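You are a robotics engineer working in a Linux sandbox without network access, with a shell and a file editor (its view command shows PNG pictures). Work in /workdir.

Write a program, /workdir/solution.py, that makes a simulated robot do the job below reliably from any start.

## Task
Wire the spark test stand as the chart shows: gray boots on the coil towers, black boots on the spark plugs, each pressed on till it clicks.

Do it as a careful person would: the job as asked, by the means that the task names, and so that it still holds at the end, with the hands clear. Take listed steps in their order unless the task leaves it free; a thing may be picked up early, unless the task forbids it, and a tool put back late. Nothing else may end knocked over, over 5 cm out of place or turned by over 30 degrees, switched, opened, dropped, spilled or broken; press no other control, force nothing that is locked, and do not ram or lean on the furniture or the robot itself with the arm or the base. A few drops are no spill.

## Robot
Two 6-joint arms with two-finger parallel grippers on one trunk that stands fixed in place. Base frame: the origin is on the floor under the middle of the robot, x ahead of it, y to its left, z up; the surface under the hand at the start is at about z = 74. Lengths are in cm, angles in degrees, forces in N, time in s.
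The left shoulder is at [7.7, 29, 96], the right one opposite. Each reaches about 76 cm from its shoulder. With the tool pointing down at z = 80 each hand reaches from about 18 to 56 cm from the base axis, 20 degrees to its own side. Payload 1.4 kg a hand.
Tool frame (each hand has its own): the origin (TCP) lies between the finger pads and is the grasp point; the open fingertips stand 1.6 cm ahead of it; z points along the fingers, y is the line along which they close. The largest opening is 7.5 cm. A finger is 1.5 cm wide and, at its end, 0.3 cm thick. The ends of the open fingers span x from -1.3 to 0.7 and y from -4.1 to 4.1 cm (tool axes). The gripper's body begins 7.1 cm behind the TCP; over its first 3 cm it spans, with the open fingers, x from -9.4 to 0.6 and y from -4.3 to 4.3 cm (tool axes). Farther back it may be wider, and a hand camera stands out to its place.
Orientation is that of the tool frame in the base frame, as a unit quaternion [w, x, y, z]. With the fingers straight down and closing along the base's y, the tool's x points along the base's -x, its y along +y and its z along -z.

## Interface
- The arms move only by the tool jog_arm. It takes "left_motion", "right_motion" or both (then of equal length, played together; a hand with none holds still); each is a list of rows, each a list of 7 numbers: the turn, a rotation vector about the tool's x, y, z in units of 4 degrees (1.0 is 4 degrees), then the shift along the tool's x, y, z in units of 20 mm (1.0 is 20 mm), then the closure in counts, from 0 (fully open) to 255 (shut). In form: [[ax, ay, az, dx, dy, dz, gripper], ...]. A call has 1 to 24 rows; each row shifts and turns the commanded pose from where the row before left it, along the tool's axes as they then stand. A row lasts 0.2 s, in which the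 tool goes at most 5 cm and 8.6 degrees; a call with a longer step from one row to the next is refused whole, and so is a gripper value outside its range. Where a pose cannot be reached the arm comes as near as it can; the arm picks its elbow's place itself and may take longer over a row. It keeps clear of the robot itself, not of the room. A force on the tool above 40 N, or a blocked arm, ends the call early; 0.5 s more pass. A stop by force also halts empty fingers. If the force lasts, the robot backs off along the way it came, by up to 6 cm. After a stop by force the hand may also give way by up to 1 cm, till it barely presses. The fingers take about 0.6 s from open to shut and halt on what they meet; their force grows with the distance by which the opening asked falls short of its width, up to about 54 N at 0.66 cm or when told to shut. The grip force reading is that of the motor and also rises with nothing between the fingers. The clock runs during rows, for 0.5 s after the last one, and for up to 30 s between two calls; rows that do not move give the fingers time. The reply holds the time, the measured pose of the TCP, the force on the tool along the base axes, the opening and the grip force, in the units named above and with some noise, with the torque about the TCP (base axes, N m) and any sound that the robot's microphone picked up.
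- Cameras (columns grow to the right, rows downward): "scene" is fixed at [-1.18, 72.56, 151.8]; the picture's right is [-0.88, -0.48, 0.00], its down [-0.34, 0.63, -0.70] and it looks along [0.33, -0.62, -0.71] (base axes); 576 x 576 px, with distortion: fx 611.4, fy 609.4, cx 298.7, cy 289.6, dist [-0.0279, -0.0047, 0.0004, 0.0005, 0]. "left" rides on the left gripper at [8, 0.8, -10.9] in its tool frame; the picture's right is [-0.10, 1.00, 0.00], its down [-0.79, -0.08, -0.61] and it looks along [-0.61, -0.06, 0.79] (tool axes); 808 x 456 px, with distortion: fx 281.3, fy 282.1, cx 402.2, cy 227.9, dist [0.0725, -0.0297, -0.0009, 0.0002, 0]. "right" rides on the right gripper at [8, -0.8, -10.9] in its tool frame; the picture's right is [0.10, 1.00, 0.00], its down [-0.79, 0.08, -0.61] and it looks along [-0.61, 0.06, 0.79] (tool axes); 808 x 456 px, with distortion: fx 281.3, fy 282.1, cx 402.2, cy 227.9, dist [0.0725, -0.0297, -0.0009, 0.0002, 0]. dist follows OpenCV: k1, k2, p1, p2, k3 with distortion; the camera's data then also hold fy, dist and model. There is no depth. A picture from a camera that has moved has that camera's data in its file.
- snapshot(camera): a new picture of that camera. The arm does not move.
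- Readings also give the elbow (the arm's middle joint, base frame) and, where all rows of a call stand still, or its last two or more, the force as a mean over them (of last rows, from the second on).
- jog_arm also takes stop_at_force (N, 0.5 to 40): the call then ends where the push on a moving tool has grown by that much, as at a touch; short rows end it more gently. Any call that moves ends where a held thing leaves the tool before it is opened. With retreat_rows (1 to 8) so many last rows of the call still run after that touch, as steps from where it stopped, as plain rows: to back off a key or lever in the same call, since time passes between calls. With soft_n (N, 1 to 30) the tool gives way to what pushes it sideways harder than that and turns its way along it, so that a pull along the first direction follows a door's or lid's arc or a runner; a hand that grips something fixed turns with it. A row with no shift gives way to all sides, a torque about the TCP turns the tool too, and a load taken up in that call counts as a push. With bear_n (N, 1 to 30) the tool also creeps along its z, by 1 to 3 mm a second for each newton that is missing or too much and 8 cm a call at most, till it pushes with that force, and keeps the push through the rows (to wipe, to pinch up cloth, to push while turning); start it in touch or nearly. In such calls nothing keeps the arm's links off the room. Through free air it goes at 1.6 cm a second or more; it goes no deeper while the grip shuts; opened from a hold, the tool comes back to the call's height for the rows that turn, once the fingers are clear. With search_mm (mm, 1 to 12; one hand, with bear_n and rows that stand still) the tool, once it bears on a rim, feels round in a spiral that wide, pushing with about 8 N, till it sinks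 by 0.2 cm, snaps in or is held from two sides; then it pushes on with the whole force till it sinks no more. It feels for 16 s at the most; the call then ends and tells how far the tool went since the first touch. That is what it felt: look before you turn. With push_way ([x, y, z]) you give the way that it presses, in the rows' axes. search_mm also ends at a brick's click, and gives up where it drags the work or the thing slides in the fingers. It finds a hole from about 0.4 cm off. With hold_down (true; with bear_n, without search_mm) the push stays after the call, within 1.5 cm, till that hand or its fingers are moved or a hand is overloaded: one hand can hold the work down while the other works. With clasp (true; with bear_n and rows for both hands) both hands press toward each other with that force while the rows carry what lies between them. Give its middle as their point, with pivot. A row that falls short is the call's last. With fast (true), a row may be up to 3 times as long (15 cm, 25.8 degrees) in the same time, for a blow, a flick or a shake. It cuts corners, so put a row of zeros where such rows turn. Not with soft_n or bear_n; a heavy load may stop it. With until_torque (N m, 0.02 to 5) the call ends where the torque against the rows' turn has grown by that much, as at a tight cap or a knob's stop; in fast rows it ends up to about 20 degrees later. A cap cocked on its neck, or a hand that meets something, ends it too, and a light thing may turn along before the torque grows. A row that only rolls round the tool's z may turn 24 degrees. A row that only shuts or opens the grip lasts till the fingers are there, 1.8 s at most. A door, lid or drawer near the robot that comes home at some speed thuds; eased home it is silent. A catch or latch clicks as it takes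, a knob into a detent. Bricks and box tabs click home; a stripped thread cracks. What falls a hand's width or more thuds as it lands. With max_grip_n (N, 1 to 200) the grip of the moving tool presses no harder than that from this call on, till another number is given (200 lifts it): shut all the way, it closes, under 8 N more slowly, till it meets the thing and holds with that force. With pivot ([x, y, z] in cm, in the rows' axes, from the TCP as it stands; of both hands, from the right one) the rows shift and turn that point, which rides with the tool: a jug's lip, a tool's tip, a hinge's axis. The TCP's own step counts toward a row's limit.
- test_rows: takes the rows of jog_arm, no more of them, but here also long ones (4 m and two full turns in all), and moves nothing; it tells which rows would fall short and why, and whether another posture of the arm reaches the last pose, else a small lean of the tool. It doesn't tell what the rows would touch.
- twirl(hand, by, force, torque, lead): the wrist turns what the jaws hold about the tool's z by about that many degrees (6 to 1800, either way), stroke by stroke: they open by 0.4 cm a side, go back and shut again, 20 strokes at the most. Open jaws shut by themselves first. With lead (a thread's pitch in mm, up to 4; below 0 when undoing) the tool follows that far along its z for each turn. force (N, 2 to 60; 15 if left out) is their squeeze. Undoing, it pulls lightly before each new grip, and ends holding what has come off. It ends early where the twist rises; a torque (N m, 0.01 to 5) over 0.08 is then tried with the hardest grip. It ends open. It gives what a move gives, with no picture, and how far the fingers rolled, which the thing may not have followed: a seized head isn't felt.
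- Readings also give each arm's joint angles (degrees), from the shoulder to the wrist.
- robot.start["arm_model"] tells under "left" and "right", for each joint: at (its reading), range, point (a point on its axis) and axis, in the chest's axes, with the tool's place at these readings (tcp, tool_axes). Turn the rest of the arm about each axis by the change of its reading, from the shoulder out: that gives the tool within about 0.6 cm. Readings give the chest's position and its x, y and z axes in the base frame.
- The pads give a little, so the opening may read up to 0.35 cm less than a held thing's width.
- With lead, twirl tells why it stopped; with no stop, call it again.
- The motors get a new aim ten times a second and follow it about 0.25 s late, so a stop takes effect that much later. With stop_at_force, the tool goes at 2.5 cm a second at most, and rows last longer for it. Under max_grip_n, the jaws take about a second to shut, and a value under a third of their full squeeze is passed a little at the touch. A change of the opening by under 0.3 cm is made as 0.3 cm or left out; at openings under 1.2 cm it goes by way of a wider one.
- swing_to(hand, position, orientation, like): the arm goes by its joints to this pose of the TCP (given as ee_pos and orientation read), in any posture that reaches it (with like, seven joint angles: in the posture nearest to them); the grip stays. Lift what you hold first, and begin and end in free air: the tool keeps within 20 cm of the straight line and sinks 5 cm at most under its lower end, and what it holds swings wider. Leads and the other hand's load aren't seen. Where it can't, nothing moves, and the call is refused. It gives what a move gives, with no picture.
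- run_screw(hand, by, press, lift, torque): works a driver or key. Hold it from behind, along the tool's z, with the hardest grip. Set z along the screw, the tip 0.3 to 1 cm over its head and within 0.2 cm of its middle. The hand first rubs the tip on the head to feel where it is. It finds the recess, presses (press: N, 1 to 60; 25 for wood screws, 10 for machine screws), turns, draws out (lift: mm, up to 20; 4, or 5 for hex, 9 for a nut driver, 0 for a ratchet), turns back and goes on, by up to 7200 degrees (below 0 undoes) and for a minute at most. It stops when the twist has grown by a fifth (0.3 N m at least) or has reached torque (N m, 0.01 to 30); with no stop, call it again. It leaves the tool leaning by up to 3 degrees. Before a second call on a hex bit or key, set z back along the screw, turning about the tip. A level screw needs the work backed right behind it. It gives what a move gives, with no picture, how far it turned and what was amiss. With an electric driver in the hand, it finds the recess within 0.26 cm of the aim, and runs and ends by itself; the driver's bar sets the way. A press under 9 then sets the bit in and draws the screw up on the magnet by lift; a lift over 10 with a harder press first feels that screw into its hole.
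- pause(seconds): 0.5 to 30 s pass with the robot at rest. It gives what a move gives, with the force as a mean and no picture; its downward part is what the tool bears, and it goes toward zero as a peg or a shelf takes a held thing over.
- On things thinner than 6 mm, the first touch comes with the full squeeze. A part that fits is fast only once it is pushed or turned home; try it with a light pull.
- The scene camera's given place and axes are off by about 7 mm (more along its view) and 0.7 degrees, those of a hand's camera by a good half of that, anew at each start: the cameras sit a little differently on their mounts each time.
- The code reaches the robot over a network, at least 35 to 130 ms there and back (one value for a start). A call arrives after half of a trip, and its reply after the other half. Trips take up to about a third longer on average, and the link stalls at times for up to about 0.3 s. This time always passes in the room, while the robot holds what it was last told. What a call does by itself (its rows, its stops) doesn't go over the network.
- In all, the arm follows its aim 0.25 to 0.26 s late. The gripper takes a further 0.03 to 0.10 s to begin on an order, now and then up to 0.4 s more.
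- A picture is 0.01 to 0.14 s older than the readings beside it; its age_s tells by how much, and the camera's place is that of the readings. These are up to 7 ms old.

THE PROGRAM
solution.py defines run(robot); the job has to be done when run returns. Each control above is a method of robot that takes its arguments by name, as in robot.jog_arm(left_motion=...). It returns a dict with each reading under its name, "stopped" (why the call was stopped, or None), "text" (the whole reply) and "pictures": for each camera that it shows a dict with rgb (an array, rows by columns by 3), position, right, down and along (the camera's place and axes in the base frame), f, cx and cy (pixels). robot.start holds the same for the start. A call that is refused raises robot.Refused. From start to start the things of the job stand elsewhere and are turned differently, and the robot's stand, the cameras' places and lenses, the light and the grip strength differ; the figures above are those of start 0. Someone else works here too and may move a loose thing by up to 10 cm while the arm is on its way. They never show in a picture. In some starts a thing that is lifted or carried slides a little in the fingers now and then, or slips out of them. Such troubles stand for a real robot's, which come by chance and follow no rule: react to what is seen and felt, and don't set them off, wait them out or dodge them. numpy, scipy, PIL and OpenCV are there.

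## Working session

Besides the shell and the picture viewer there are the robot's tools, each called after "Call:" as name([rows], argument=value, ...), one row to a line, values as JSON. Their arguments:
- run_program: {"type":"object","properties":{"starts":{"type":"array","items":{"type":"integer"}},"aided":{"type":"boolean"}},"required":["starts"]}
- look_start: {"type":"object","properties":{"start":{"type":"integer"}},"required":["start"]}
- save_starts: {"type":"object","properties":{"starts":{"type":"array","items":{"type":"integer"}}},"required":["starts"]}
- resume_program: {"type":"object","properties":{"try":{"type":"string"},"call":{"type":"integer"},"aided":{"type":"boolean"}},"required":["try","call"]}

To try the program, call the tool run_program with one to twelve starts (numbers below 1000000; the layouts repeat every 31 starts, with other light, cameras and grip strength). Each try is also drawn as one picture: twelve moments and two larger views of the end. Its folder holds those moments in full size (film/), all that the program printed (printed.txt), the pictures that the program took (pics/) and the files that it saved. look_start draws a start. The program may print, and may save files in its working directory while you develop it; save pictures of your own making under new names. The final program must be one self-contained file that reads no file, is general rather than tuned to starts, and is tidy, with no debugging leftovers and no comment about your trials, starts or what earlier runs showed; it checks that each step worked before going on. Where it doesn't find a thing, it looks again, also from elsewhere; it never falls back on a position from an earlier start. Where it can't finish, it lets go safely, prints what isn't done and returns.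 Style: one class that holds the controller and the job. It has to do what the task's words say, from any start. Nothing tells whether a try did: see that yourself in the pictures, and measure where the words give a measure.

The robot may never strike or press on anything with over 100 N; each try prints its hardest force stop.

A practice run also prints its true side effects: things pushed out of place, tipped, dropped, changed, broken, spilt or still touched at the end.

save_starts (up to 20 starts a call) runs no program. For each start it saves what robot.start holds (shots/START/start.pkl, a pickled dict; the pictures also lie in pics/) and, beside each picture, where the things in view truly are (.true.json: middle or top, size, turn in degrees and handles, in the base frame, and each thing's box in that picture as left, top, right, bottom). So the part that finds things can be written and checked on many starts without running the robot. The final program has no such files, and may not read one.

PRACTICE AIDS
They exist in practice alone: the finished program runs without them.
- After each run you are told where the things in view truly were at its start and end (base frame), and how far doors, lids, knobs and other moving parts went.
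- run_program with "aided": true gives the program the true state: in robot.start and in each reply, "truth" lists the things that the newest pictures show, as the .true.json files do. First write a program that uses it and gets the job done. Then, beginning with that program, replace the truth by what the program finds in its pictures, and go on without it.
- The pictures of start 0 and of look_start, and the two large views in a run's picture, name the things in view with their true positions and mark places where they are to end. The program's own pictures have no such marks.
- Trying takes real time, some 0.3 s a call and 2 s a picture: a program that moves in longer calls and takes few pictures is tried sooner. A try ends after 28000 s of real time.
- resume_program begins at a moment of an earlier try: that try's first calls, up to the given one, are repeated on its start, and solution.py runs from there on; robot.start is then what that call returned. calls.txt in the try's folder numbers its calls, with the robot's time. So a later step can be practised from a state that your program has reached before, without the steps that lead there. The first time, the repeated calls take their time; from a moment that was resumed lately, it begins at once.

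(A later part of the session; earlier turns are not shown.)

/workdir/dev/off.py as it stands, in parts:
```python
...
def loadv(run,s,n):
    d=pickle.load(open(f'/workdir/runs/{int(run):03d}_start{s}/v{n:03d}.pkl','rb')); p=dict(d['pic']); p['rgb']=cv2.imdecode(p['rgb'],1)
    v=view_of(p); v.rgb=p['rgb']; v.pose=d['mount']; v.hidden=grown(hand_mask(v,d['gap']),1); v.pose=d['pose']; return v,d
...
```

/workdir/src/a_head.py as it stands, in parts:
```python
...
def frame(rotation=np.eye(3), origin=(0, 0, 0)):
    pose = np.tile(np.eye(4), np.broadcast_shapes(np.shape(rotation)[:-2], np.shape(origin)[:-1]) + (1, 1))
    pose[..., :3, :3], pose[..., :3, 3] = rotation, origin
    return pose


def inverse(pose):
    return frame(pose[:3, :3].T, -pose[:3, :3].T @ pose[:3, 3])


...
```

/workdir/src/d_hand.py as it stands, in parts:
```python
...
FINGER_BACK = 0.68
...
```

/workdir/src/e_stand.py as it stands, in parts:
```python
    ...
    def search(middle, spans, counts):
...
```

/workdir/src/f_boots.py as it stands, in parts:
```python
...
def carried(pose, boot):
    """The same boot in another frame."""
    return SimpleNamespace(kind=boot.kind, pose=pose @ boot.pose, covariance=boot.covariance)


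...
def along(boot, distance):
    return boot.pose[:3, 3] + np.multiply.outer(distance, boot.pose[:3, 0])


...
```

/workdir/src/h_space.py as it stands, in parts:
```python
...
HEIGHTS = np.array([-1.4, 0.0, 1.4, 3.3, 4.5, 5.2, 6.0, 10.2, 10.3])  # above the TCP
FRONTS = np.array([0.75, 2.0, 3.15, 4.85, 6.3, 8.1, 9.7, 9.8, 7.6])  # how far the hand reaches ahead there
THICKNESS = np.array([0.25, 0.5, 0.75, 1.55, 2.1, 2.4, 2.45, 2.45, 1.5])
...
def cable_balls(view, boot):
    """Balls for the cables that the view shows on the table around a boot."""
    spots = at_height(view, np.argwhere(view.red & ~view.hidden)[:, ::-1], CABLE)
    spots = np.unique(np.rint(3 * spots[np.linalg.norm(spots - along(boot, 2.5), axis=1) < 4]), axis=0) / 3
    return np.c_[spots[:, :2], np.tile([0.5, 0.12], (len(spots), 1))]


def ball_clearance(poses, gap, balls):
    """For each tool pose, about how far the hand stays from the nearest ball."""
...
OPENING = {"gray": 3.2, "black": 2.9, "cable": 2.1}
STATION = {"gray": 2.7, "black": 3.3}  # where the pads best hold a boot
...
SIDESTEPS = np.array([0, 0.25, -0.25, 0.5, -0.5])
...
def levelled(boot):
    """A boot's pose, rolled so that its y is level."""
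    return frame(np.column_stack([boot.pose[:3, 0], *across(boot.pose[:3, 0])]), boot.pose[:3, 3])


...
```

View /workdir/dev/z.png

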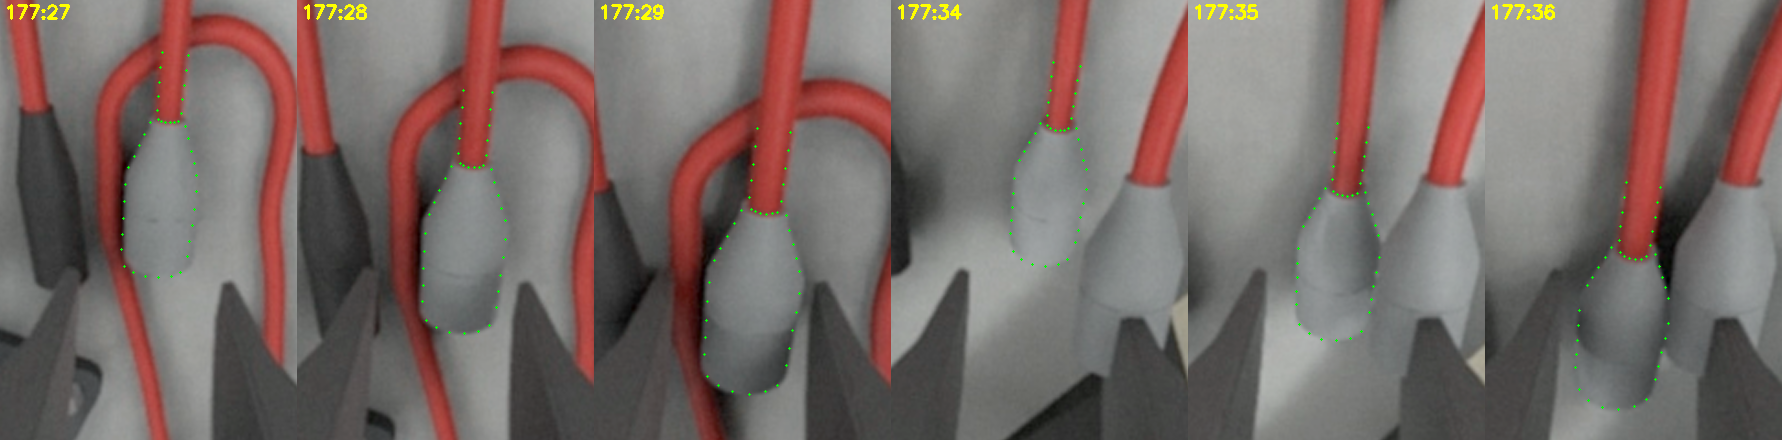

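```bash
cd /workdir && cat > dev/t58.py <<'E'
exec(open('/workdir/dev/off.py').read())
import glob,re
def solid(poses,gap,balls):
    if not len(balls): return np.full(len(poses),9.)
    local = ((balls[None, :, :3] - poses[:, None, :3, 3]) @ poses[:, :3, :3])
    back, aside, height = local[..., 0], np.abs(local[..., 1]), -local[..., 2]
    outer = gap / 2 + np.interp(height, HEIGHTS, THICKNESS)
    hand = np.maximum.reduce([0.72 * (-back - np.interp(height, HEIGHTS, FRONTS)), back - FINGER_BACK, aside - outer, HEIGHTS[0] - height])
    return (hand-balls[:,3]).min(1)
out=[]
for f in sorted(glob.glob('/workdir/runs/0[23][0-9]_*/log.txt')):
    run=int(f.split('/')[3][:3]); s=int(f.split('/')[3].split('start')[1])
    if run<29: continue
    L=open(f).read().split('\n'); look=0
    for i,l in enumerate(L):
        m=re.match(r'\s+look (\d+)',l)
        if m: look=int(m[1])
        if l.strip().startswith('squeeze gap') and L[i-1].strip().startswith('boot ') and not any('# PINCH look' in x for x in L[i-7:i]):
            z=float(re.search(r'\[(.*?)\]',L[i-1])[1].split()[2]); g=float(l.split()[2])
            if z>2.5: continue
            try: v,d=loadv(run,s,look-2); v2,d2=loadv(run,s,look)
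            except FileNotFoundError: continue
            if not d['fits'] or not d2['fits']: continue
            b=d['fits'][-1][2]; b2=d2['fits'][-1][2]; B=cable_balls(v,b)
            B=B[np.linalg.norm(B[:,:2]-along(b,-0.5)[:2],axis=1)>1.3]
            tool=d2['pose']@inverse(d2['mount']); rel=inverse(levelled(b2))@tool; depth=along(carried(inverse(tool),b2),STATION[b.kind])[2]
            T=levelled(b)@rel; T=T@frame(origin=(inverse(T)@np.r_[along(b,2.7),1])[1]*Y)
            room=max(solid((T@frame(origin=st*Y))[None],OPENING[b.kind],B)[0] for st in SIDESTEPS)
            old=max(ball_clearance((T@frame(origin=st*Y))[None],OPENING[b.kind],B)[0] for st in SIDESTEPS)
            out.append((b.kind,round(room,2),round(old,2),g,round(depth,2),f'{run}:{s}:{look-2}'))
for k in ('gray','black'):
    R=sorted([o for o in out if o[0]==k],key=lambda o:o[1]); print(k,len(R))
    for o in R[:14]: print('  ',o)
    print('  deepest',sorted([(o[4],o[3],o[5]) for o in R])[-10:])
E
python dev/t58.py
```

```text
gray 300
   ('gray', -0.25, 0.01, 1.23, 1.14, '29:90:35')
   ('gray', -0.15, -0.07, 1.57, 1.02, '33:437:93')
   ('gray', -0.12, 0.11, 2.14, 1.1, '33:453:145')
   ('gray', -0.11, 0.95, 1.22, 1.24, '33:453:175')
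   ('gray', 0.02, 0.02, 1.26, 1.13, '33:451:68')
   ('gray', 0.03, 0.03, 1.22, 1.09, '31:317:70')
   ('gray', 0.07, 0.3, 1.18, 1.36, '31:319:151')
   ('gray', 0.09, 0.09, 0.93, 1.11, '29:177:27')
   ('gray', 0.1, 0.1, 1.24, 1.27, '29:46:32')
   ('gray', 0.12, 0.13, 0.78, 1.14, '33:456:46')
   ('gray', 0.13, 0.13, 1.23, 1.07, '33:451:28')
   ('gray', 0.15, 0.61, 2.01, 1.04, '29:177:34')
   ('gray', 0.18, 1.01, 1.23, 0.91, '31:319:100')
   ('gray', 0.2, 0.2, 1.25, 1.12, '33:438:81')
  deepest [(1.2, 1.26, '33:449:173'), (1.21, 1.22, '31:313:66'), (1.22, 1.25, '29:45:162'), (1.24, 1.22, '33:453:175'), (1.25, 1.26, '33:464:63'), (1.26, 1.25, '33:438:175'), (1.27, 1.24, '29:46:32'), (1.28, 1.22, '31:337:118'), (1.36, 1.18, '31:319:151'), (1.36, 1.23, '33:451:86')]
black 225
   ('black', 0.5, 0.9, 1.64, 1.31, '29:105:36')
   ('black', 0.51, 0.78, 1.65, 0.55, '33:437:115')
   ('black', 0.58, 1.07, 1.63, 1.56, '31:310:50')
   ('black', 0.65, 0.89, 1.63, 1.23, '31:340:54')
   ('black', 0.7, 1.1, 1.64, 1.16, '29:83:17')
   ('black', 0.74, 1.3, 1.65, 1.13, '31:319:35')
   ('black', 0.79, 1.21, 1.62, 1.42, '31:337:68')
   ('black', 0.83, 1.16, 1.63, 1.16, '31:328:92')
   ('black', 0.86, 1.1, 1.64, 1.31, '29:83:137')
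   ('black', 0.86, 1.05, 1.63, 1.07, '31:328:117')
   ('black', 0.88, 1.06, 1.64, 1.08, '29:105:128')
   ('black', 0.88, 1.05, 1.64, 1.01, '33:461:53')
   ('black', 0.91, 1.31, 1.62, 1.4, '29:44:66')
   ('black', 0.91, 1.08, 1.65, 1.15, '33:442:35')
  deepest [(1.31, 1.64, '29:83:137'), (1.35, 1.66, '31:310:42'), (1.38, 1.65, '31:317:42'), (1.4, 1.62, '29:44:66'), (1.41, 1.62, '29:44:42'), (1.41, 1.65, '31:328:36'), (1.42, 1.62, '31:337:68'), (1.47, 1.65, '33:442:53'), (1.5, 1.62, '33:457:37'), (1.56, 1.63, '31:310:50')]
```

```bash
cd /workdir; wc -l src/*.py; cat mk.sh; cat src/a_head.py
```

```text
    59 src/a_head.py
   259 src/b_vision.py
    84 src/c_arm.py
    65 src/d_hand.py
   109 src/e_stand.py
   258 src/f_boots.py
   107 src/f_cables.py
    61 src/g_calib.py
   181 src/h_space.py
   793 src/j_job.py
  1976 total
#!/bin/bash
# [EXP=file] mk.sh STOP [RESUME]
cd /workdir; cat src/*.py dev/wrap.py $EXP > solution.py; echo "STOP = ${1:-99}; RESUME = '${2}'" >> solution.py; python -c "import ast;ast.parse(open('solution.py').read())"
import itertools
from contextlib import suppress
from copy import copy
from types import SimpleNamespace

import cv2
import numpy as np
from scipy.ndimage import minimum_filter
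from scipy.spatial import KDTree
from scipy.spatial.transform import Rotation

cv2.setNumThreads(1)
X, Y, Z = np.eye(3)
TABLE = 74.0


# ---------------------------------------------------------------- geometry

def unit(v):
    v = np.asarray(v, float)
    return v / np.maximum(np.linalg.norm(v, axis=-1, keepdims=True), 1e-12)


def turn(vector):
    """Rotation matrix of a rotation vector in radians."""
    return cv2.Rodrigues(np.asarray(vector, float))[0]


def turn_of(matrix):
    return Rotation.from_matrix(matrix).as_rotvec()


def frame(rotation=np.eye(3), origin=(0, 0, 0)):
    pose = np.tile(np.eye(4), np.broadcast_shapes(np.shape(rotation)[:-2], np.shape(origin)[:-1]) + (1, 1))
    pose[..., :3, :3], pose[..., :3, 3] = rotation, origin
    return pose


def inverse(pose):
    return frame(pose[:3, :3].T, -pose[:3, :3].T @ pose[:3, 3])


def apply(pose, points):
    return np.asarray(points, float) @ pose[:3, :3].T + pose[:3, 3]


def nudge(step):
    """Small motion: rotation vector, then shift."""
    return frame(turn(step[:3]), step[3:6])


def step_of(pose):
    return np.r_[turn_of(pose[:3, :3]), pose[:3, 3]]


def across(axis):
    """Two unit vectors square to an axis; the first one is level."""
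    first = unit(np.cross(Z if abs(axis[2]) < 0.99 else X, axis))
    return first, np.cross(axis, first)
```

```bash
cd /workdir; cat src/h_space.py
```

```text
# --------------------------------------------------------------- clearance
# Obstacles are balls (x, y, z, radius) in the stand's frame.

HEIGHTS = np.array([-1.4, 0.0, 1.4, 3.3, 4.5, 5.2, 6.0, 10.2, 10.3])  # above the TCP
FRONTS = np.array([0.75, 2.0, 3.15, 4.85, 6.3, 8.1, 9.7, 9.8, 7.6])  # how far the hand reaches ahead there
THICKNESS = np.array([0.25, 0.5, 0.75, 1.55, 2.1, 2.4, 2.45, 2.45, 1.5])
CAMERA_BOX = np.array([8.85, 0.8, -12.0]) + np.array(list(itertools.product((-1.25, 1.25), repeat=3))) @ np.array(
    [[-0.79, -0.08, -0.61], [-0.1, 1.0, 0.0], [-0.61, -0.06, 0.79]])
PLATFORM = np.array([[-20.0, -42.0, 81.0], [16.0, 42.0, 86.0]])


def row_of_balls(start, end, radius):
    count = int(np.linalg.norm(np.subtract(end, start)) / 0.8) + 2
    return np.c_[np.linspace(start, end, count), np.full(count, radius)]


def stand_balls():
    rows = [((x, -15.4, z), (x, 15.4, z), 0.35) for x, z in ((2.77, 5.25), (2.77, 2.5), (6.37, 5.25))]
    rows += [((x, -16.5, z), (x, 16.5, z), 0.5) for x in (10.95, 11.95) for z in (9.3, 11.3)]
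    rows += [((0.0, -19.2, 0.3), (0.0, 19.2, 0.3), 0.3)]
    for side in (1, -1):
        rows += [((0, side * y, 0.3), (12.6, side * y, 0.3), 0.3) for y in (17.5, 19.2)]
        rows += [((2.77, side * 15.4, z), (6.37, side * 15.4, z), 0.35) for z in (2.5, 5.25)]
        rows += [((11.45, side * 15, 1), (11.45, side * 15, 8.8), 1.15)]
        rows += [((x, side * 18.1, 0.4), (x, side * 18.1, 0.5), 0.75) for x in (1.1, 11.3)]
    for y in COLUMNS:
        rows += [((0.55, y, TOWER_Z), (2, y, TOWER_Z), 0.62), ((6.2, y, PLUG_Z), (6.3, y, PLUG_Z), 0.3),
                 ((6.9, y, PLUG_Z), (8, y, PLUG_Z), 0.47), ((8.7, y, PLUG_Z), (10, y, PLUG_Z), 0.7)]
    return np.vstack([row_of_balls(*row) for row in rows])


def chart_balls(pose):
    face = on_chart(*np.meshgrid(np.linspace(-19.5, 19.5, 14), np.arange(1.5, 30, 3))) + [1.5, 0, -1]
    centres = apply(pose, np.vstack([face, list(itertools.product((5, 8, 11, 14), (-19.5, 19.5), [0]))]))
    return np.c_[centres, np.full(len(centres), 2.0)]


def boot_balls(boot, cable=3.0):
    """Balls that fill a boot and a piece of its cable."""
    stations = np.r_[np.arange(-cable, 0, 0.7), np.linspace(0.3, length_of(boot.kind) - 0.7, 6)]
    return np.c_[along(boot, stations), np.interp(stations, *PROFILE[boot.kind].T, left=CABLE)]


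def cable_balls(view, boot):
    """Balls for the cables that the view shows on the table around a boot."""
    spots = at_height(view, np.argwhere(view.red & ~view.hidden)[:, ::-1], CABLE)
    spots = np.unique(np.rint(3 * spots[np.linalg.norm(spots - along(boot, 2.5), axis=1) < 4]), axis=0) / 3
    return np.c_[spots[:, :2], np.tile([0.5, 0.12], (len(spots), 1))]


def ball_clearance(poses, gap, balls):
    """For each tool pose, about how far the hand stays from the nearest ball."""
    if len(poses) > 400:
        return np.concatenate([ball_clearance(part, gap, balls) for part in np.array_split(poses, 4)])
    middle = poses[:, :3, 3].mean(axis=0)
    balls = balls[np.linalg.norm(balls[:, :3] - middle, axis=1) < 19 + np.abs(poses[:, :3, 3] - middle).max()]
    if not len(balls):
        return np.full(len(poses), 9.0)
    local = ((balls[None, :, :3] - poses[:, None, :3, 3]) @ poses[:, :3, :3]).astype(np.float32)
    back, aside, height = local[..., 0], np.abs(local[..., 1]), -local[..., 2]
    outer = np.maximum(gap / 2 + np.interp(height, HEIGHTS, THICKNESS), 4.3 * (height > 6.7) * (height < 10.3))
    hand = np.maximum.reduce([0.72 * (-back - np.interp(height, HEIGHTS, FRONTS)), back - FINGER_BACK, aside - outer,
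                              HEIGHTS[0] - height, np.minimum(gap / 2 - aside, 6.7 - height)])
    camera = np.maximum.reduce([np.abs(back - 5.3) - 5.3, aside - 2.2, np.abs(height - 12) - 2])
    return (np.minimum(hand, camera) - balls[:, 3]).min(axis=1)


def hand_corners(poses, hand, gap):
    """The hand's outermost corners at each tool pose, the camera's first."""
    corners = np.vstack([CAMERA_BOX * [1, HANDS[hand], 1], finger_corners(gap, 1).reshape(-1, 3),
                         finger_corners(gap, -1).reshape(-1, 3),
                         list(itertools.product((-9.8, 0.7), (-4.3, 4.3), (-7.1, -10.1))), [(4, 0, -10), (2, 0, -14)],
                         list(itertools.product((-8.5, 0), (-4, 4), (-19, -26)))])
    return corners @ np.swapaxes(poses[:, :3, :3], 1, 2) + poses[:, None, :3, 3]


def body_clearance(corners):
    """For each set of the hand's corners in the base frame, its distance from the robot's platform and shoulders."""
    platform = np.maximum(PLATFORM[0] - corners, corners - PLATFORM[1]).max(axis=2)
    camera = corners[:, :8].mean(axis=1)
    shoulder = np.linalg.norm(np.c_[camera[:, 0], abs(camera[:, 1]), camera[:, 2]] - BASE, axis=1)
    return np.minimum.reduce([platform[:, :8].min(axis=1), platform[:, 8:].min(axis=1) - 0.6, shoulder - 8.5])


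def off_body(hand, joints, gap):
    """Joint angles for the tool moved ahead or up as little as it takes to stay off the robot's body."""
    shifts = np.multiply.outer(np.arange(0, 7, 0.25), [X, Z, unit(X + Z)]).reshape(-1, 3)
    poses = frame(origin=shifts) @ chain(hand, joints)[0]
    first = (body_clearance(hand_corners(poses, hand, gap)) > 0.7).argmax()
    return joints_for(hand, poses[first])[0] if first else joints


def shortfall(values, wanted):
    return np.maximum(1 - values / wanted, 0) ** 2


# ------------------------------------------------------------------- grips

OPENING = {"gray": 3.2, "black": 2.9, "cable": 2.1}
STATION = {"gray": 2.7, "black": 3.3}  # where the pads best hold a boot
SEATED = {"gray": 1.75, "black": 2.2}  # how deep a post goes into a boot that has clicked
LEANS = np.radians([0, 7, -7, 14, -14, 22, -22, 32, -32])
ROLLS = frame(about(0, LEANS))
SIDESTEPS = np.array([0, 0.25, -0.25, 0.5, -0.5])


def grip_choices(kind, either_way):
    """Tool poses in a boot's frame, and how much each is disliked."""
    yaw, pitch, shift, depth = np.array(list(itertools.product(
        (0, 180)[:1 + either_way], (-10, -4, 1, 5, 9, 13, 17, 22, 27, 32, 38, 45),
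        (-0.6, -0.3, 0, 0.3 if kind == "gray" else -0.9), (0.7, 1.0)))).T
    axes = attitude(yaw, pitch)
    pads = np.stack([np.full_like(depth, -0.2), 0 * depth, depth], axis=1)
    origins = (STATION[kind] + shift)[:, None] * X - (axes @ pads[:, :, None])[..., 0]
    return frame(axes, origins), yaw / 400 + 0.1 * ((pitch - 17) / 20) ** 2 + 0.4 * shift ** 2 + 1.2 * (depth - 0.7) ** 2


def pinch_choices(lead):
    """Tool poses that pinch a lead's cable near its bend, the points pinched, and how much each is disliked."""
    node, yaw, swing, pitch, lean = np.array(list(itertools.product(
        range(9, 42, 2), (0, 180), (0, 22, -22), (0, 12, 24, 36, 48), (0, 5, -5, 10, -10)))).T
    ways = unit(lead.points[node + 2] - lead.points[node - 2])
    axes = attitude(np.degrees(np.arctan2(ways[:, 1], ways[:, 0])) + yaw + swing, pitch, lean)
    straight = np.linalg.norm(lead.points[node + 3] - lead.points[node - 3], axis=1) / (6 * STEP)
    dislike = (((node - 25) / 18) ** 2 + 3 * (1 - straight) + 2 * ways[:, 2] ** 4
               + (swing / 30) ** 2 + (pitch / 70) ** 2 + (lean / 30) ** 2)
    return frame(axes, lead.points[node] - 0.3 * axes[..., 2]), node, dislike


def off_table(poses, gap, height):
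    """Tool poses, each raised as far as it takes to keep the fingertips at a height."""
    tips = np.vstack([finger_corners(gap, side)[0] for side in (1, -1)])
    lowest = (poses[..., 2, :3] @ tips.T).min(axis=-1) + poses[..., 2, 3]
    return frame(origin=np.multiply.outer(np.maximum(height - lowest, 0), Z)) @ poses


def boot_pose(middle, heading):
    """The pose of a level boot, from where its middle is."""
    return frame(about(2, heading), middle) @ frame(origin=-2.1 * X)


def heading_of(boot):
    return np.arctan2(boot.pose[1, 0], boot.pose[0, 0])


def side_of(post):
    return 1 if tip_of(post)[1] > 0 else -1


def hand_at(y):
    return "left" if y > 0 else "right"


def kind_of(post):
    return "gray" if post in TOWERS else "black"


def tip_of(post):
    if post in TOWERS:
        return np.array([0, COLUMNS[TOWERS.index(post)], TOWER_Z])
    return np.array([PLUG_X, COLUMNS[PLUGS.index(post)], PLUG_Z])


def boot_on(post, depth, spread=(3, 2, 0.3, 0.1, 0.15)):
    return boot_at(kind_of(post), tip_of(post) + (depth - length_of(kind_of(post))) * X, X, spread)


def levelled(boot):
    """A boot's pose, rolled so that its y is level."""
    return frame(np.column_stack([boot.pose[:3, 0], *across(boot.pose[:3, 0])]), boot.pose[:3, 3])


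def lifted(poses, lean_axes, height):
    return frame(poses[..., :3, :3], poses[..., :3, 3] + height * lean_axes[..., :3, 2])


def gripped(boot):
    """A boot in the tool's frame, as the fingers centre it between them."""
    return boot_at(boot.kind, boot.pose[:3, 3] * [1, 0, 1], unit(boot.pose[:3, 0] * [1, 0, 1]), np.ones(5))
```

```bash
cd /workdir; sed -n 1,400p src/j_job.py
```

```text
# --------------------------------------------------------------------- job

WIRING = {"A": "3", "B": "2", "C": "1", "D": "6", "E": "4", "F": "7", "G": "8", "H": "5"}

# Each lead with the posts that its boots go to in turn. The towers are filled from the middle out. The hand can't
# get to a tower under a black boot, so some black boots wait on another plug, unclicked.
MOVES = "D:D3 E:E4 F:F5 G:G6 H:H G:8 F:7 D:6 H:5 C:C3 B:B2 A:A C:1 A:3"
HUNG = {"gray": 1.7, "black": 1.9}
PARKED = np.radians([-58, 5, 92, 80, 90, 0])
STAND_OFF = 1.3  # how far before a post a boot is brought to its height
ABOVE_ALL = 14.5
HANGING = 24.0  # held this high by one boot, a lead hangs clear of the table
TOUCH = 20.0  # the force at which a hand that comes down stops
AWKWARD, BLOCKED = 1.2, 5.0  # costs of a plan: from here on it is avoided, and from there on never tried
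SIDE_VIEWS = ((-4, 25, -90), (16, 25, -90), (14, 39, -90), (-4, 39, -90))  # x, y and heading, on the left
WIDER_VIEWS = ((-8, 6, 0), (-10, 22, -60), (-8, 48, -70), (10, 50, -70), (26, 34, -70))
BLACK_VIEWS = ((((0, 0), (3, -60)), (1,), 0.45),  # shifts and headings, heights to search at, least merit
               (((-7, -40), (7, 20)), (1, 3.5, 6), 0.45), (((-3, -90), (-9, 20)), (1, 3.5, 6), 0.1))
DRAWS = ((-2.5, 0, 0), (-4, 0, 0), (-4, 3, 0), (-4, -3, 0), (-1, 4, 0), (-1, -4, 0), (-6, 0, 0))
TRIM_LIMIT = np.radians([1, 1, 1.2, 3.5, 3.5, 3.5])


class SparkStandWirer:
    """Wires the stand lead by lead. All poses are in the stand's frame; a step that fails raises RuntimeError."""

    def __init__(self, robot):
        self.robot, self.reply = robot, robot.start
        self.model, self.fixed, self.chart = stand_model(), stand_balls(), chart_balls(frame(origin=28 * X))
        self.errors, self.covariance, self.sightings = ERROR_MEAN.copy(), np.diag(ERROR_SPREAD ** 2), []
        self.aim = {hand: self.reading(hand) for hand in HANDS}
        self.nominal = {hand: inverse(self.aim[hand]) @ view_of(robot.start["pictures"][hand]).pose for hand in HANDS}
        self.mount = dict(self.nominal)
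        self.offset = {hand: np.zeros(6) for hand in HANDS}  # true joint angles less read ones, as last seen
        self.trim = {hand: np.zeros(6) for hand in HANDS}  # commanded joint angles less those reached
        self.counts = dict.fromkeys(HANDS, 0)
        self.adrift = set()  # hands whose commanded pose is known only roughly, since they were stopped
        self.hand = "left"
        self.held = None  # the boot in the fingers, in the tool's frame
        self.places, self.depths = {}, {}  # the post that each (lead, kind) is on; how deep on each post
        self.loose, self.cables = [], np.zeros((0, 4))  # boots and bits of cable on the table, as last seen
        self.lying, self.spurned = [], []  # the leads that were left on the table; where picks have failed
        self.trail = []  # the way that the held boot has come
        self.clicked = False

    # ---- arm control

    def reading(self, hand):
        axes = Rotation.from_quat(np.roll(self.reply[hand + "_orientation"], -1)).as_matrix()
        return frame(axes, self.reply[hand + "_ee_pos"])

    def gap(self):
        return self.reply[self.hand + "_finger_gap"]

    def joints(self):
        return joints_for(self.hand, self.reading(self.hand))[0]

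    def joints_at(self, pose):
        return joints_for(self.hand, stand_pose(self.errors) @ pose, self.offset[self.hand])[0]

    def pose_at(self, joints):
        return inverse(stand_pose(self.errors)) @ chain(self.hand, joints + self.offset[self.hand])[0]

    def tool(self):
        return self.pose_at(self.joints())

    def jog(self, rows, **options):
        """Play rows of turns and shifts; returns whether they ran through."""
        hand = self.hand
        for first in range(0, len(rows), 24):
            motion = [[*map(float, row), self.counts[hand]] for row in rows[first:first + 24]]
            self.reply = self.robot.jog_arm(**{hand + "_motion": motion}, **options)
            self.clicked |= "snap" in self.reply["text"]
            if self.reply["stopped"] or "out of reach" in self.reply["text"]:
                self.aim[hand], self.trim[hand] = self.reading(hand), np.zeros(6)
                self.adrift.add(hand)
                return False
        return True

    def anchor(self):
        """Give the commanded pose outright, so that it is known exactly again."""
        hand, aim = self.hand, self.aim[self.hand]
        with suppress(self.robot.Refused):
            self.reply = self.robot.swing_to(
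                hand=hand, position=aim[:3, 3].tolist(), like=self.reply[hand + "_joint angles"],
                orientation=np.roll(Rotation.from_matrix(aim[:3, :3]).as_quat(), 1).tolist())
            self.adrift.remove(hand)

    def drive(self, stops, stride=1.5, **options):
        """Command the arm through these joint angles."""
        hand, rows = self.hand, []
        for joints in joint_path(hand, [joints_for(hand, self.aim[hand])[0], *stops], stride):
            pose = chain(hand, np.clip(joints, *LIMITS.T))[0]
            rows.append(step_of(inverse(self.aim[hand]) @ pose) / np.repeat([np.radians(4), 2], 3))
            self.aim[hand] = pose
        return self.jog(rows + [np.zeros(6)], **options)

    def reach(self, goal, tolerance=0.15, tries=3, **options):
        """Bring the tool to a pose nearby, making up for the joints' sag and friction."""
        target, trim = self.joints_at(goal), self.trim
        for _ in range(tries):
            if not self.drive([target + trim[self.hand]], **options):
                return False
            miss = step_of(inverse(goal) @ self.tool())
            if np.linalg.norm(miss[3:]) < tolerance and np.linalg.norm(miss[:3]) < 0.03:
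                break
            trim[self.hand] = np.clip(trim[self.hand] + 0.8 * (target - self.joints()), -TRIM_LIMIT, TRIM_LIMIT)
        return np.linalg.norm(miss[3:]) < 0.6

    def raised(self, pose, height):
        """Joint angles for a pose lifted by so much, and drawn toward the shoulder if the reach needs it."""
        hand, based = self.hand, stand_pose(self.errors) @ frame(origin=height * Z) @ pose
        inward = unit((BASE * [1, HANDS[hand], 1] - based[:3, 3]) * [1, 1, 0])
        pulls = np.r_[0:25, -1:-12:-1] * (height > 0)
        joints, room = joints_for(hand, frame(origin=np.outer(pulls, inward)) @ based, self.offset[hand])
        return np.clip(joints[(np.minimum(room, 0.12) - 0.002 * abs(pulls)).argmax()], *(LIMITS + [0.05, -0.05]).T)

    def travel(self, goal, floor=ABOVE_ALL):
        """Go to a pose by the lowest clear way that keeps the tool above a floor."""
        hand = self.hand
        self.offset[hand] = joint_errors(self.errors, hand).copy()
        ends, balls, routes = (self.tool(), goal), self.obstacles(), []
        for rise in (0, 3, 6, 10, 15):
            stops = [self.raised(end, max(floor - end[2, 3], 0) + rise) for end in ends]
            poses = np.array([self.pose_at(joints) for joints in joint_path(hand, stops, 2.5)])
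            low = np.maximum(floor - 1 - poses[:, 2, 3], 0)
            routes.append(((self.strain(hand, poses, self.gap(), balls, 1.5) + low).max() + 0.03 * rise, stops))
        self.follow([*min(routes, key=lambda route: route[0])[1], self.joints_at(goal)])
        if hand in self.adrift and not self.held:
            self.anchor()

    def follow(self, stops):
        """Go through these joint angles in free air."""
        hand = self.hand
        self.trail += [self.joints(), *stops]
        self.trim[hand] *= 0.3
        path = joint_path(hand, [joints_for(hand, self.aim[hand])[0], *(stops + self.trim[hand])], 2.5 if self.held else 4.5)
        if not self.drive([off_body(hand, joints, self.gap()) for joints in path], 4.8):
            raise RuntimeError("the arm was stopped on its way")

    def use(self, hand):
        """Work with this hand; the other one is parked first."""
        if hand != self.hand:
            self.park()
            self.hand = hand

    def park(self):
        self.travel(self.pose_at(PARKED))

    def open_to(self, gap):
        counts = round(255 * (1 - gap / 7.5))
        if counts != self.counts[self.hand]:
            self.counts[self.hand] = counts
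            self.jog([np.zeros(6)])

    # ---- seeing

    def picture(self):
        return view_of(self.robot.snapshot(camera=self.hand)["pictures"][self.hand])

    def look(self, view=None, gap=None, place=True):
        """A picture from the hand, placed on the stand; this also refines what is known of the arm's errors."""
        hand, view, mount = self.hand, view or self.picture(), self.mount[self.hand]
        joints = joints_for(hand, view.pose @ inverse(self.nominal[hand]))[0]
        view.pose = mount
        view.hidden = grown(hand_mask(view, gap or self.gap()), 1)
        in_hand = covered(view, [boot_hull(self.held)] if self.held else [])
        view.pose = expected = self.pose_at(joints) @ mount
        if not place:
            return view
        boots = covered(view, [boot_hull(boot) for boot in self.mounted()])
        jacobian = camera_pose(self.errors, hand, joints, mount)[1]
        information = register(view, self.model, grown(view.hidden | view.red | in_hand | boots, 3), expected,
                               jacobian @ self.covariance @ jacobian.T + UNMODELLED,
                               widely=sum(seen.hand == hand for seen in self.sightings) < 6)
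        if information is not None:
            self.sightings = [seen for seen in self.sightings[-70:]
                              if seen.hand != hand or np.abs(seen.joints - joints).max() > 0.08]
            self.sightings.append(SimpleNamespace(
                hand=hand, joints=joints, mount=mount, pose=view.pose,
                weight=information @ np.linalg.inv(4 * np.eye(6) + UNMODELLED @ information)))
            self.errors, self.covariance = calibrate(self.errors, self.sightings)
            self.offset[hand] = joints_for(hand, stand_pose(self.errors) @ view.pose @ inverse(mount))[0] - joints
        return view

    def find_the_stand(self):
        """Find the stand roughly, from the hand that sees it best."""
        for attempt in range(4):
            found = []
            for self.hand in HANDS:
                if attempt:
                    self.drive([np.radians([30 - 12 * attempt, 12, 85, 95 - 12 * attempt, 90, 20 * attempt - 30])], 4.5)
                view = self.picture() if attempt else view_of(self.robot.start["pictures"][self.hand])
                pose, view.pose = view.pose, self.nominal[self.hand]
                blocked, view.pose = grown(hand_mask(view, self.gap()), 6) | view.red, pose
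                found.append((*find_stand(view, self.model, blocked), self.hand))
            found.sort(key=lambda result: -result[1])
            stand, match, _ = found[0]
            if match > 0.65:
                self.errors[12:] = *stand[:3, 3], turn_of(stand[:3, :3])[2]
                self.covariance[12:, 12:] = np.diag([1, 1, 0.01, 0.003])
                return [hand for *_, hand in found]
        raise RuntimeError("the stand wasn't found")

    def calibrate_hands(self):
        """Find each camera on its hand and each hand on the stand."""
        hands = self.find_the_stand()
        for self.hand in hands:
            first, gap = self.picture(), self.gap()
            self.travel(self.viewpoint([2, 21 * HANDS[self.hand], 0], -20 * HANDS[self.hand], 30), 22)
            self.open_to(OPENING["gray"])
            shots = [(first, gap), (self.picture(), self.gap())]
            self.mount[self.hand] = find_mount([(copy(view), gap) for view, gap in shots], self.nominal[self.hand])[0]
            for view, gap in shots:
                self.look(view, gap)
            self.park()

    def viewpoint(self, target, heading, distance):
        """A tool pose from which the hand's camera has a target well in view, looking about along a heading."""
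        swing, pitch, lean, extra = np.array(list(itertools.product(
            range(-60, 61, 15), range(-10, 41, 10), (0, 15, -15), (-4, 0, 4)))).T
        axes = attitude(heading + swing, pitch, lean)
        eye = self.mount[self.hand][:3, 3] + (distance + extra)[:, None] * unit([-0.33, 0, 1])
        poses = frame(axes, target - (axes @ eye[:, :, None])[..., 0])
        dislike = (swing / 60) ** 2 + ((pitch - 5) / 50) ** 2 + (lean / 40) ** 2 + (extra / 10) ** 2
        return poses[(self.strain(self.hand, poses, 3.5, self.obstacles(), 2.5) * 3 + dislike).argmin()]

    def survey(self, spots, heights=(1.0,)):
        """Look at each (place, heading, distance) and note the loose boots at these heights; returns the views."""
        views, boots = [], []
        for place, heading, distance in spots:
            self.travel(self.viewpoint(place, heading, distance))
            view = self.look(place=abs(place[1]) < 35)
            view.hidden |= grown(covered(view, [boot_hull(boot) for boot in self.mounted()]), 4)
            views.append(view)
            boots += [boot for height in heights for boot in loose_boots(view, distance + 14, height)]
        self.loose = distinct([triangulated(boot, views) for boot in distinct(boots)])
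        self.cables = np.zeros((0, 4))
        return views

    def mounted(self, but=None):
        return [boot_on(post, depth) for post, depth in self.depths.items() if post != but]

    # ---- planning

    def obstacles(self, but=None):
        """Balls for the chart, the stand and the boots on it, less one post and its boot."""
        balls = self.fixed
        if but:
            balls = balls[(np.linalg.norm(balls[:, 1:3] - tip_of(but)[1:], axis=1) > 0.01)]
        return np.vstack([balls, self.chart] + [boot_balls(boot) for boot in self.mounted(but)])

    def strain(self, hand, poses, gap, balls, margin=0.6):
        """How near each tool pose comes to the arm's limits or to a collision: 0 is well clear, 2 or more touches."""
        shape, poses = poses.shape[:-2], poses.reshape(-1, 4, 4)
        based = stand_pose(self.errors) @ poses
        joints, room = joints_for(hand, based, joint_errors(self.errors, hand))
        read = based @ inverse(based[room.argmax()]) @ chain(hand, joints[room.argmax()])[0]
        body = np.minimum(*(body_clearance(hand_corners(frame(axes[:, :3, :3], read[:, :3, 3]), hand, gap))
                            for axes in (based, read)))
        heights = hand_corners(poses, hand, gap)[..., 2]
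        return 2 * (shortfall(room, 0.14) + shortfall(body - 0.1, margin)
                    + shortfall(ball_clearance(poses, gap, balls), margin)
                    + shortfall(heights.min(axis=1), margin / 2) + shortfall(heights[:, :8].min(axis=1), 3)).reshape(shape)

    def post_strain(self, hand, post, grips):
        """For each lean and grip: the strain of putting a boot on a post, or taking it off."""
        kind, balls = kind_of(post), self.obstacles(post)
        width = 2 * PROFILE[kind][-1, 1] - 0.1
        on, off = (boot_on(post, d).pose @ ROLLS[:, None] @ grips for d in (SEATED[kind] + 0.2, -STAND_OFF))
        above = lifted(on, ROLLS[:, None], 5)
        return 0.8 * LEANS[:, None] ** 2 + np.maximum.reduce([
            self.strain(hand, on, OPENING[kind], balls), self.strain(hand, on, width, balls),
            self.strain(hand, off, width, balls), self.strain(hand, above, width, balls[:0]) / 2])

    def finger_room(self, poses, boot):
        """For each sidestep and tool pose: the room that the open fingers have about a loose boot."""
        gap, poses = OPENING[boot.kind], poses.reshape(-1, 4, 4)
        clutter = np.vstack([self.cables] + [boot_balls(other) for other in self.loose
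                                             if np.linalg.norm(along(other, 0.5) - along(boot, 0.5)) > 1.1])
        return np.array([np.minimum(ball_clearance(poses @ frame(origin=step * Y), gap, clutter), 0.6 - abs(step))
                         for step in SIDESTEPS])

    def table_strain(self, hand, boot, grips, lean):
        """For each lean and grip: the strain of taking a loose boot."""
        sunk = max(PROFILE[boot.kind][-1, 1] - along(boot, STATION[boot.kind])[2], 0)
        rolled, gap = frame(origin=sunk * Z) @ levelled(boot) @ ROLLS[:, None], OPENING[boot.kind]
        poses, balls = rolled @ grips, self.obstacles()
        return (self.strain(hand, poses, gap, balls) + self.strain(hand, lifted(poses, rolled, 4.5), gap, balls) / 2
                + np.minimum(0.3 * shortfall(self.finger_room(poses, boot).max(axis=0), 0.4), 1.5).reshape(poses.shape[:2])
                + (1.5 + 10 * abs(lean)) * (LEANS[:, None] - lean) ** 2)

    def plan(self, boot, source, post, lean=0.0, same_hand=False):
        """The hand, lean and grip that suit taking a boot and, if one is given, putting it on a post.

        A gray boot is left to the hand that works on its side. The cost leaves out what the post alone would cost.
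        """
        (grips, dislike), plans, least = grip_choices(boot.kind, either_way=not (source or post)), [], np.inf
        for hand in [self.hand] if same_hand or boot.kind == "gray" else HANDS:
            ahead = dislike + (self.post_strain(hand, post, grips).min(axis=0) if post else 0)
            cost = self.post_strain(hand, source, grips) if source else self.table_strain(hand, boot, grips, lean)
            cost, least = cost + ahead + 0.15 * (hand != self.hand), min(least, ahead.min())
            roll, grip = np.unravel_index(cost.argmin(), cost.shape)
            plans.append(SimpleNamespace(cost=cost.min(), hand=hand, roll=ROLLS[roll], grip=grips[grip]))
        best = min(plans, key=lambda plan: plan.cost)
        best.cost -= least
        return best

    def plan_pinch(self, lead):
        """Where the present hand best takes a lead by its cable."""
        (poses, nodes, dislike), gap, balls = pinch_choices(lead), OPENING["cable"], self.obstacles()
        poses = off_table(poses, gap, 0.3)
        clutter = np.vstack([np.c_[other.points, GIRTH] for other in [lead] + self.lying])
        cost = (dislike + self.strain(self.hand, poses, gap, balls, 1.2) + self.failures_at(lead.points[nodes])
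                + self.strain(self.hand, frame(origin=4 * Z) @ poses, gap, balls, 1.2) / 2
                + np.minimum(0.5 * shortfall(ball_clearance(poses, gap, clutter), 0.6), 3))
        best = cost.argmin()
        return SimpleNamespace(cost=cost[best], pose=poses[best], cable=lead.points[nodes[best] - 2:nodes[best] + 3])

    def plan_draw(self, boot, shift):
        """Where a hand best pinches the cable behind a loose boot, to shift it by so much."""
        cable, gap, balls, plans = along(boot, np.linspace(-1.4, -3.0, 5)), OPENING["cable"], self.obstacles(), []
        swing, pitch, lean = np.array(list(itertools.product((0, 18, -18), range(-16, 21, 3), (0, 8, -8)))).T
        poses = off_table(frame(attitude(np.degrees(heading_of(boot)) + swing, pitch, lean), cable[2]), gap, 0.3)
        moved = frame(origin=shift + 1.5 * Z) @ poses
        for hand in HANDS:
            cost = (self.strain(hand, poses, gap, balls) + self.strain(hand, moved, gap, balls) / 2
                    + (swing / 30) ** 2 + (pitch / 60) ** 2 + (lean / 30) ** 2 + 0.3 * (hand != self.hand))
            plans.append(SimpleNamespace(cost=cost.min(), hand=hand, pose=poses[cost.argmin()], cable=cable, shift=shift))
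        return min(plans, key=lambda plan: plan.cost)

    def crowding(self, outlines, leads):
        """For each set of points on the table: how near it comes to these leads, to fixed things or to the table's edge."""
        balls = self.obstacles()
        taken = KDTree(np.vstack([balls[balls[:, 2] < 5, :2]] + [lead.points[:, :2] for lead in leads]))
        return (6 * shortfall(taken.query(outlines[..., :2])[0], 3).mean(axis=-1)
                + 6 * shortfall(outlines[..., 0].min(axis=-1) + 14, 4))

    def failures_at(self, points):
        return np.sum([np.linalg.norm(points - spot, axis=-1) < 2 for spot in self.spurned], axis=0)

    def bother(self, lead, post):
        """How hard it is to take a lead by its gray boot and, if one is given, put that on a post."""
        gray = lead.boots.get("gray")
        if not gray:
            return BLOCKED
        return self.plan(gray, None, post).cost + 0.7 * self.failures_at(along(gray, 2.0)) + 4 * max(0.8 - gray.merit, 0)

    # ---- finding boots

    def find_lead(self, post):
        """The loose lead that is best taken next to a tower: on top of the others, and most in the way."""
        def dislike(lead):
            return (min(self.bother(lead, post), 2) / 2 + 3 * sum(beneath(lead, other) for other in leads)
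                    + 0.06 * apart(lead.points, tip_of(post)[None] - 7 * X).min() + self.failures_at(lead.points).max() / 2
                    + 1.5 * (len(lead.boots) < 2) + 3 * ("gray" not in lead.boots))

        near = side_of(post)
        fixed_ends = np.array([along(boot, -1.0) for boot in self.mounted()] + [99 * X])
        for side, spots in ((near, SIDE_VIEWS), (near, WIDER_VIEWS), (-near, SIDE_VIEWS)):
            self.use(hand_at(side))
            views = self.survey([([x, y * side, 0], heading * side, 28) for x, y, heading in spots])
            chart, match = find_chart(views)
            if match > 0.75:
                self.chart = chart_balls(chart)
            leads = traced_leads(views, [boot for boot in self.loose if boot.merit > 0.55])
            choices = [lead for lead in leads if np.linalg.norm(lead.points[:, None] - fixed_ends, axis=2).min() > 1.5]
            if choices:
                best = min(choices, key=dislike)
                self.lying = [lead for lead in leads if lead is not best]
                return best
        raise RuntimeError("no loose lead was found")

    def find_black(self, lead):
        """The loose black boot whose cable runs toward that of a lead's gray boot."""
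        tower = self.places[lead, "gray"]
        tip, side = tip_of(tower), side_of(tower)
        self.use(hand_at(side))
        junction, bend = np.array([-5.5, tip[1] + 7 * side, 1]), np.array([-15, tip[1] + 2.5 * side, 1])
        foreign = [other.boots["black"] for other in self.lying if "black" in other.boots]

        def misfit(boot):
            known = any(np.linalg.norm(along(boot, 0.0) - along(other, 0.0)) < 1.5 for other in foreign)
            return (np.linalg.norm(along(boot, -10.0) - bend) + 0.5 * np.linalg.norm(along(boot, 0.0) - junction)
                    + 9 * known + 10 * max(0.8 - boot.merit, 0))

        for looks, heights, least in BLACK_VIEWS:
            self.survey([(junction + [1.5, shift * side, 0], heading * side, 23) for shift, heading in looks], heights)
            boots = [boot for boot in self.loose if boot.kind == "black" and boot.merit > least and misfit(boot) < 14]
            if boots:
                return min(boots, key=misfit)
        raise RuntimeError("the black boot wasn't found")

    def see_on(self, post):
        """The boot that hangs or sits on a post, as it shows from here."""
        view, expected = self.look(), boot_on(post, self.depths[post], (4, 5, 0.35, 0.3, 0.2))
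        boot = fit_boot(view, expected)
        if boot.merit < 0.4 and not view.share:
            raise RuntimeError("the stand can't be made out")
```

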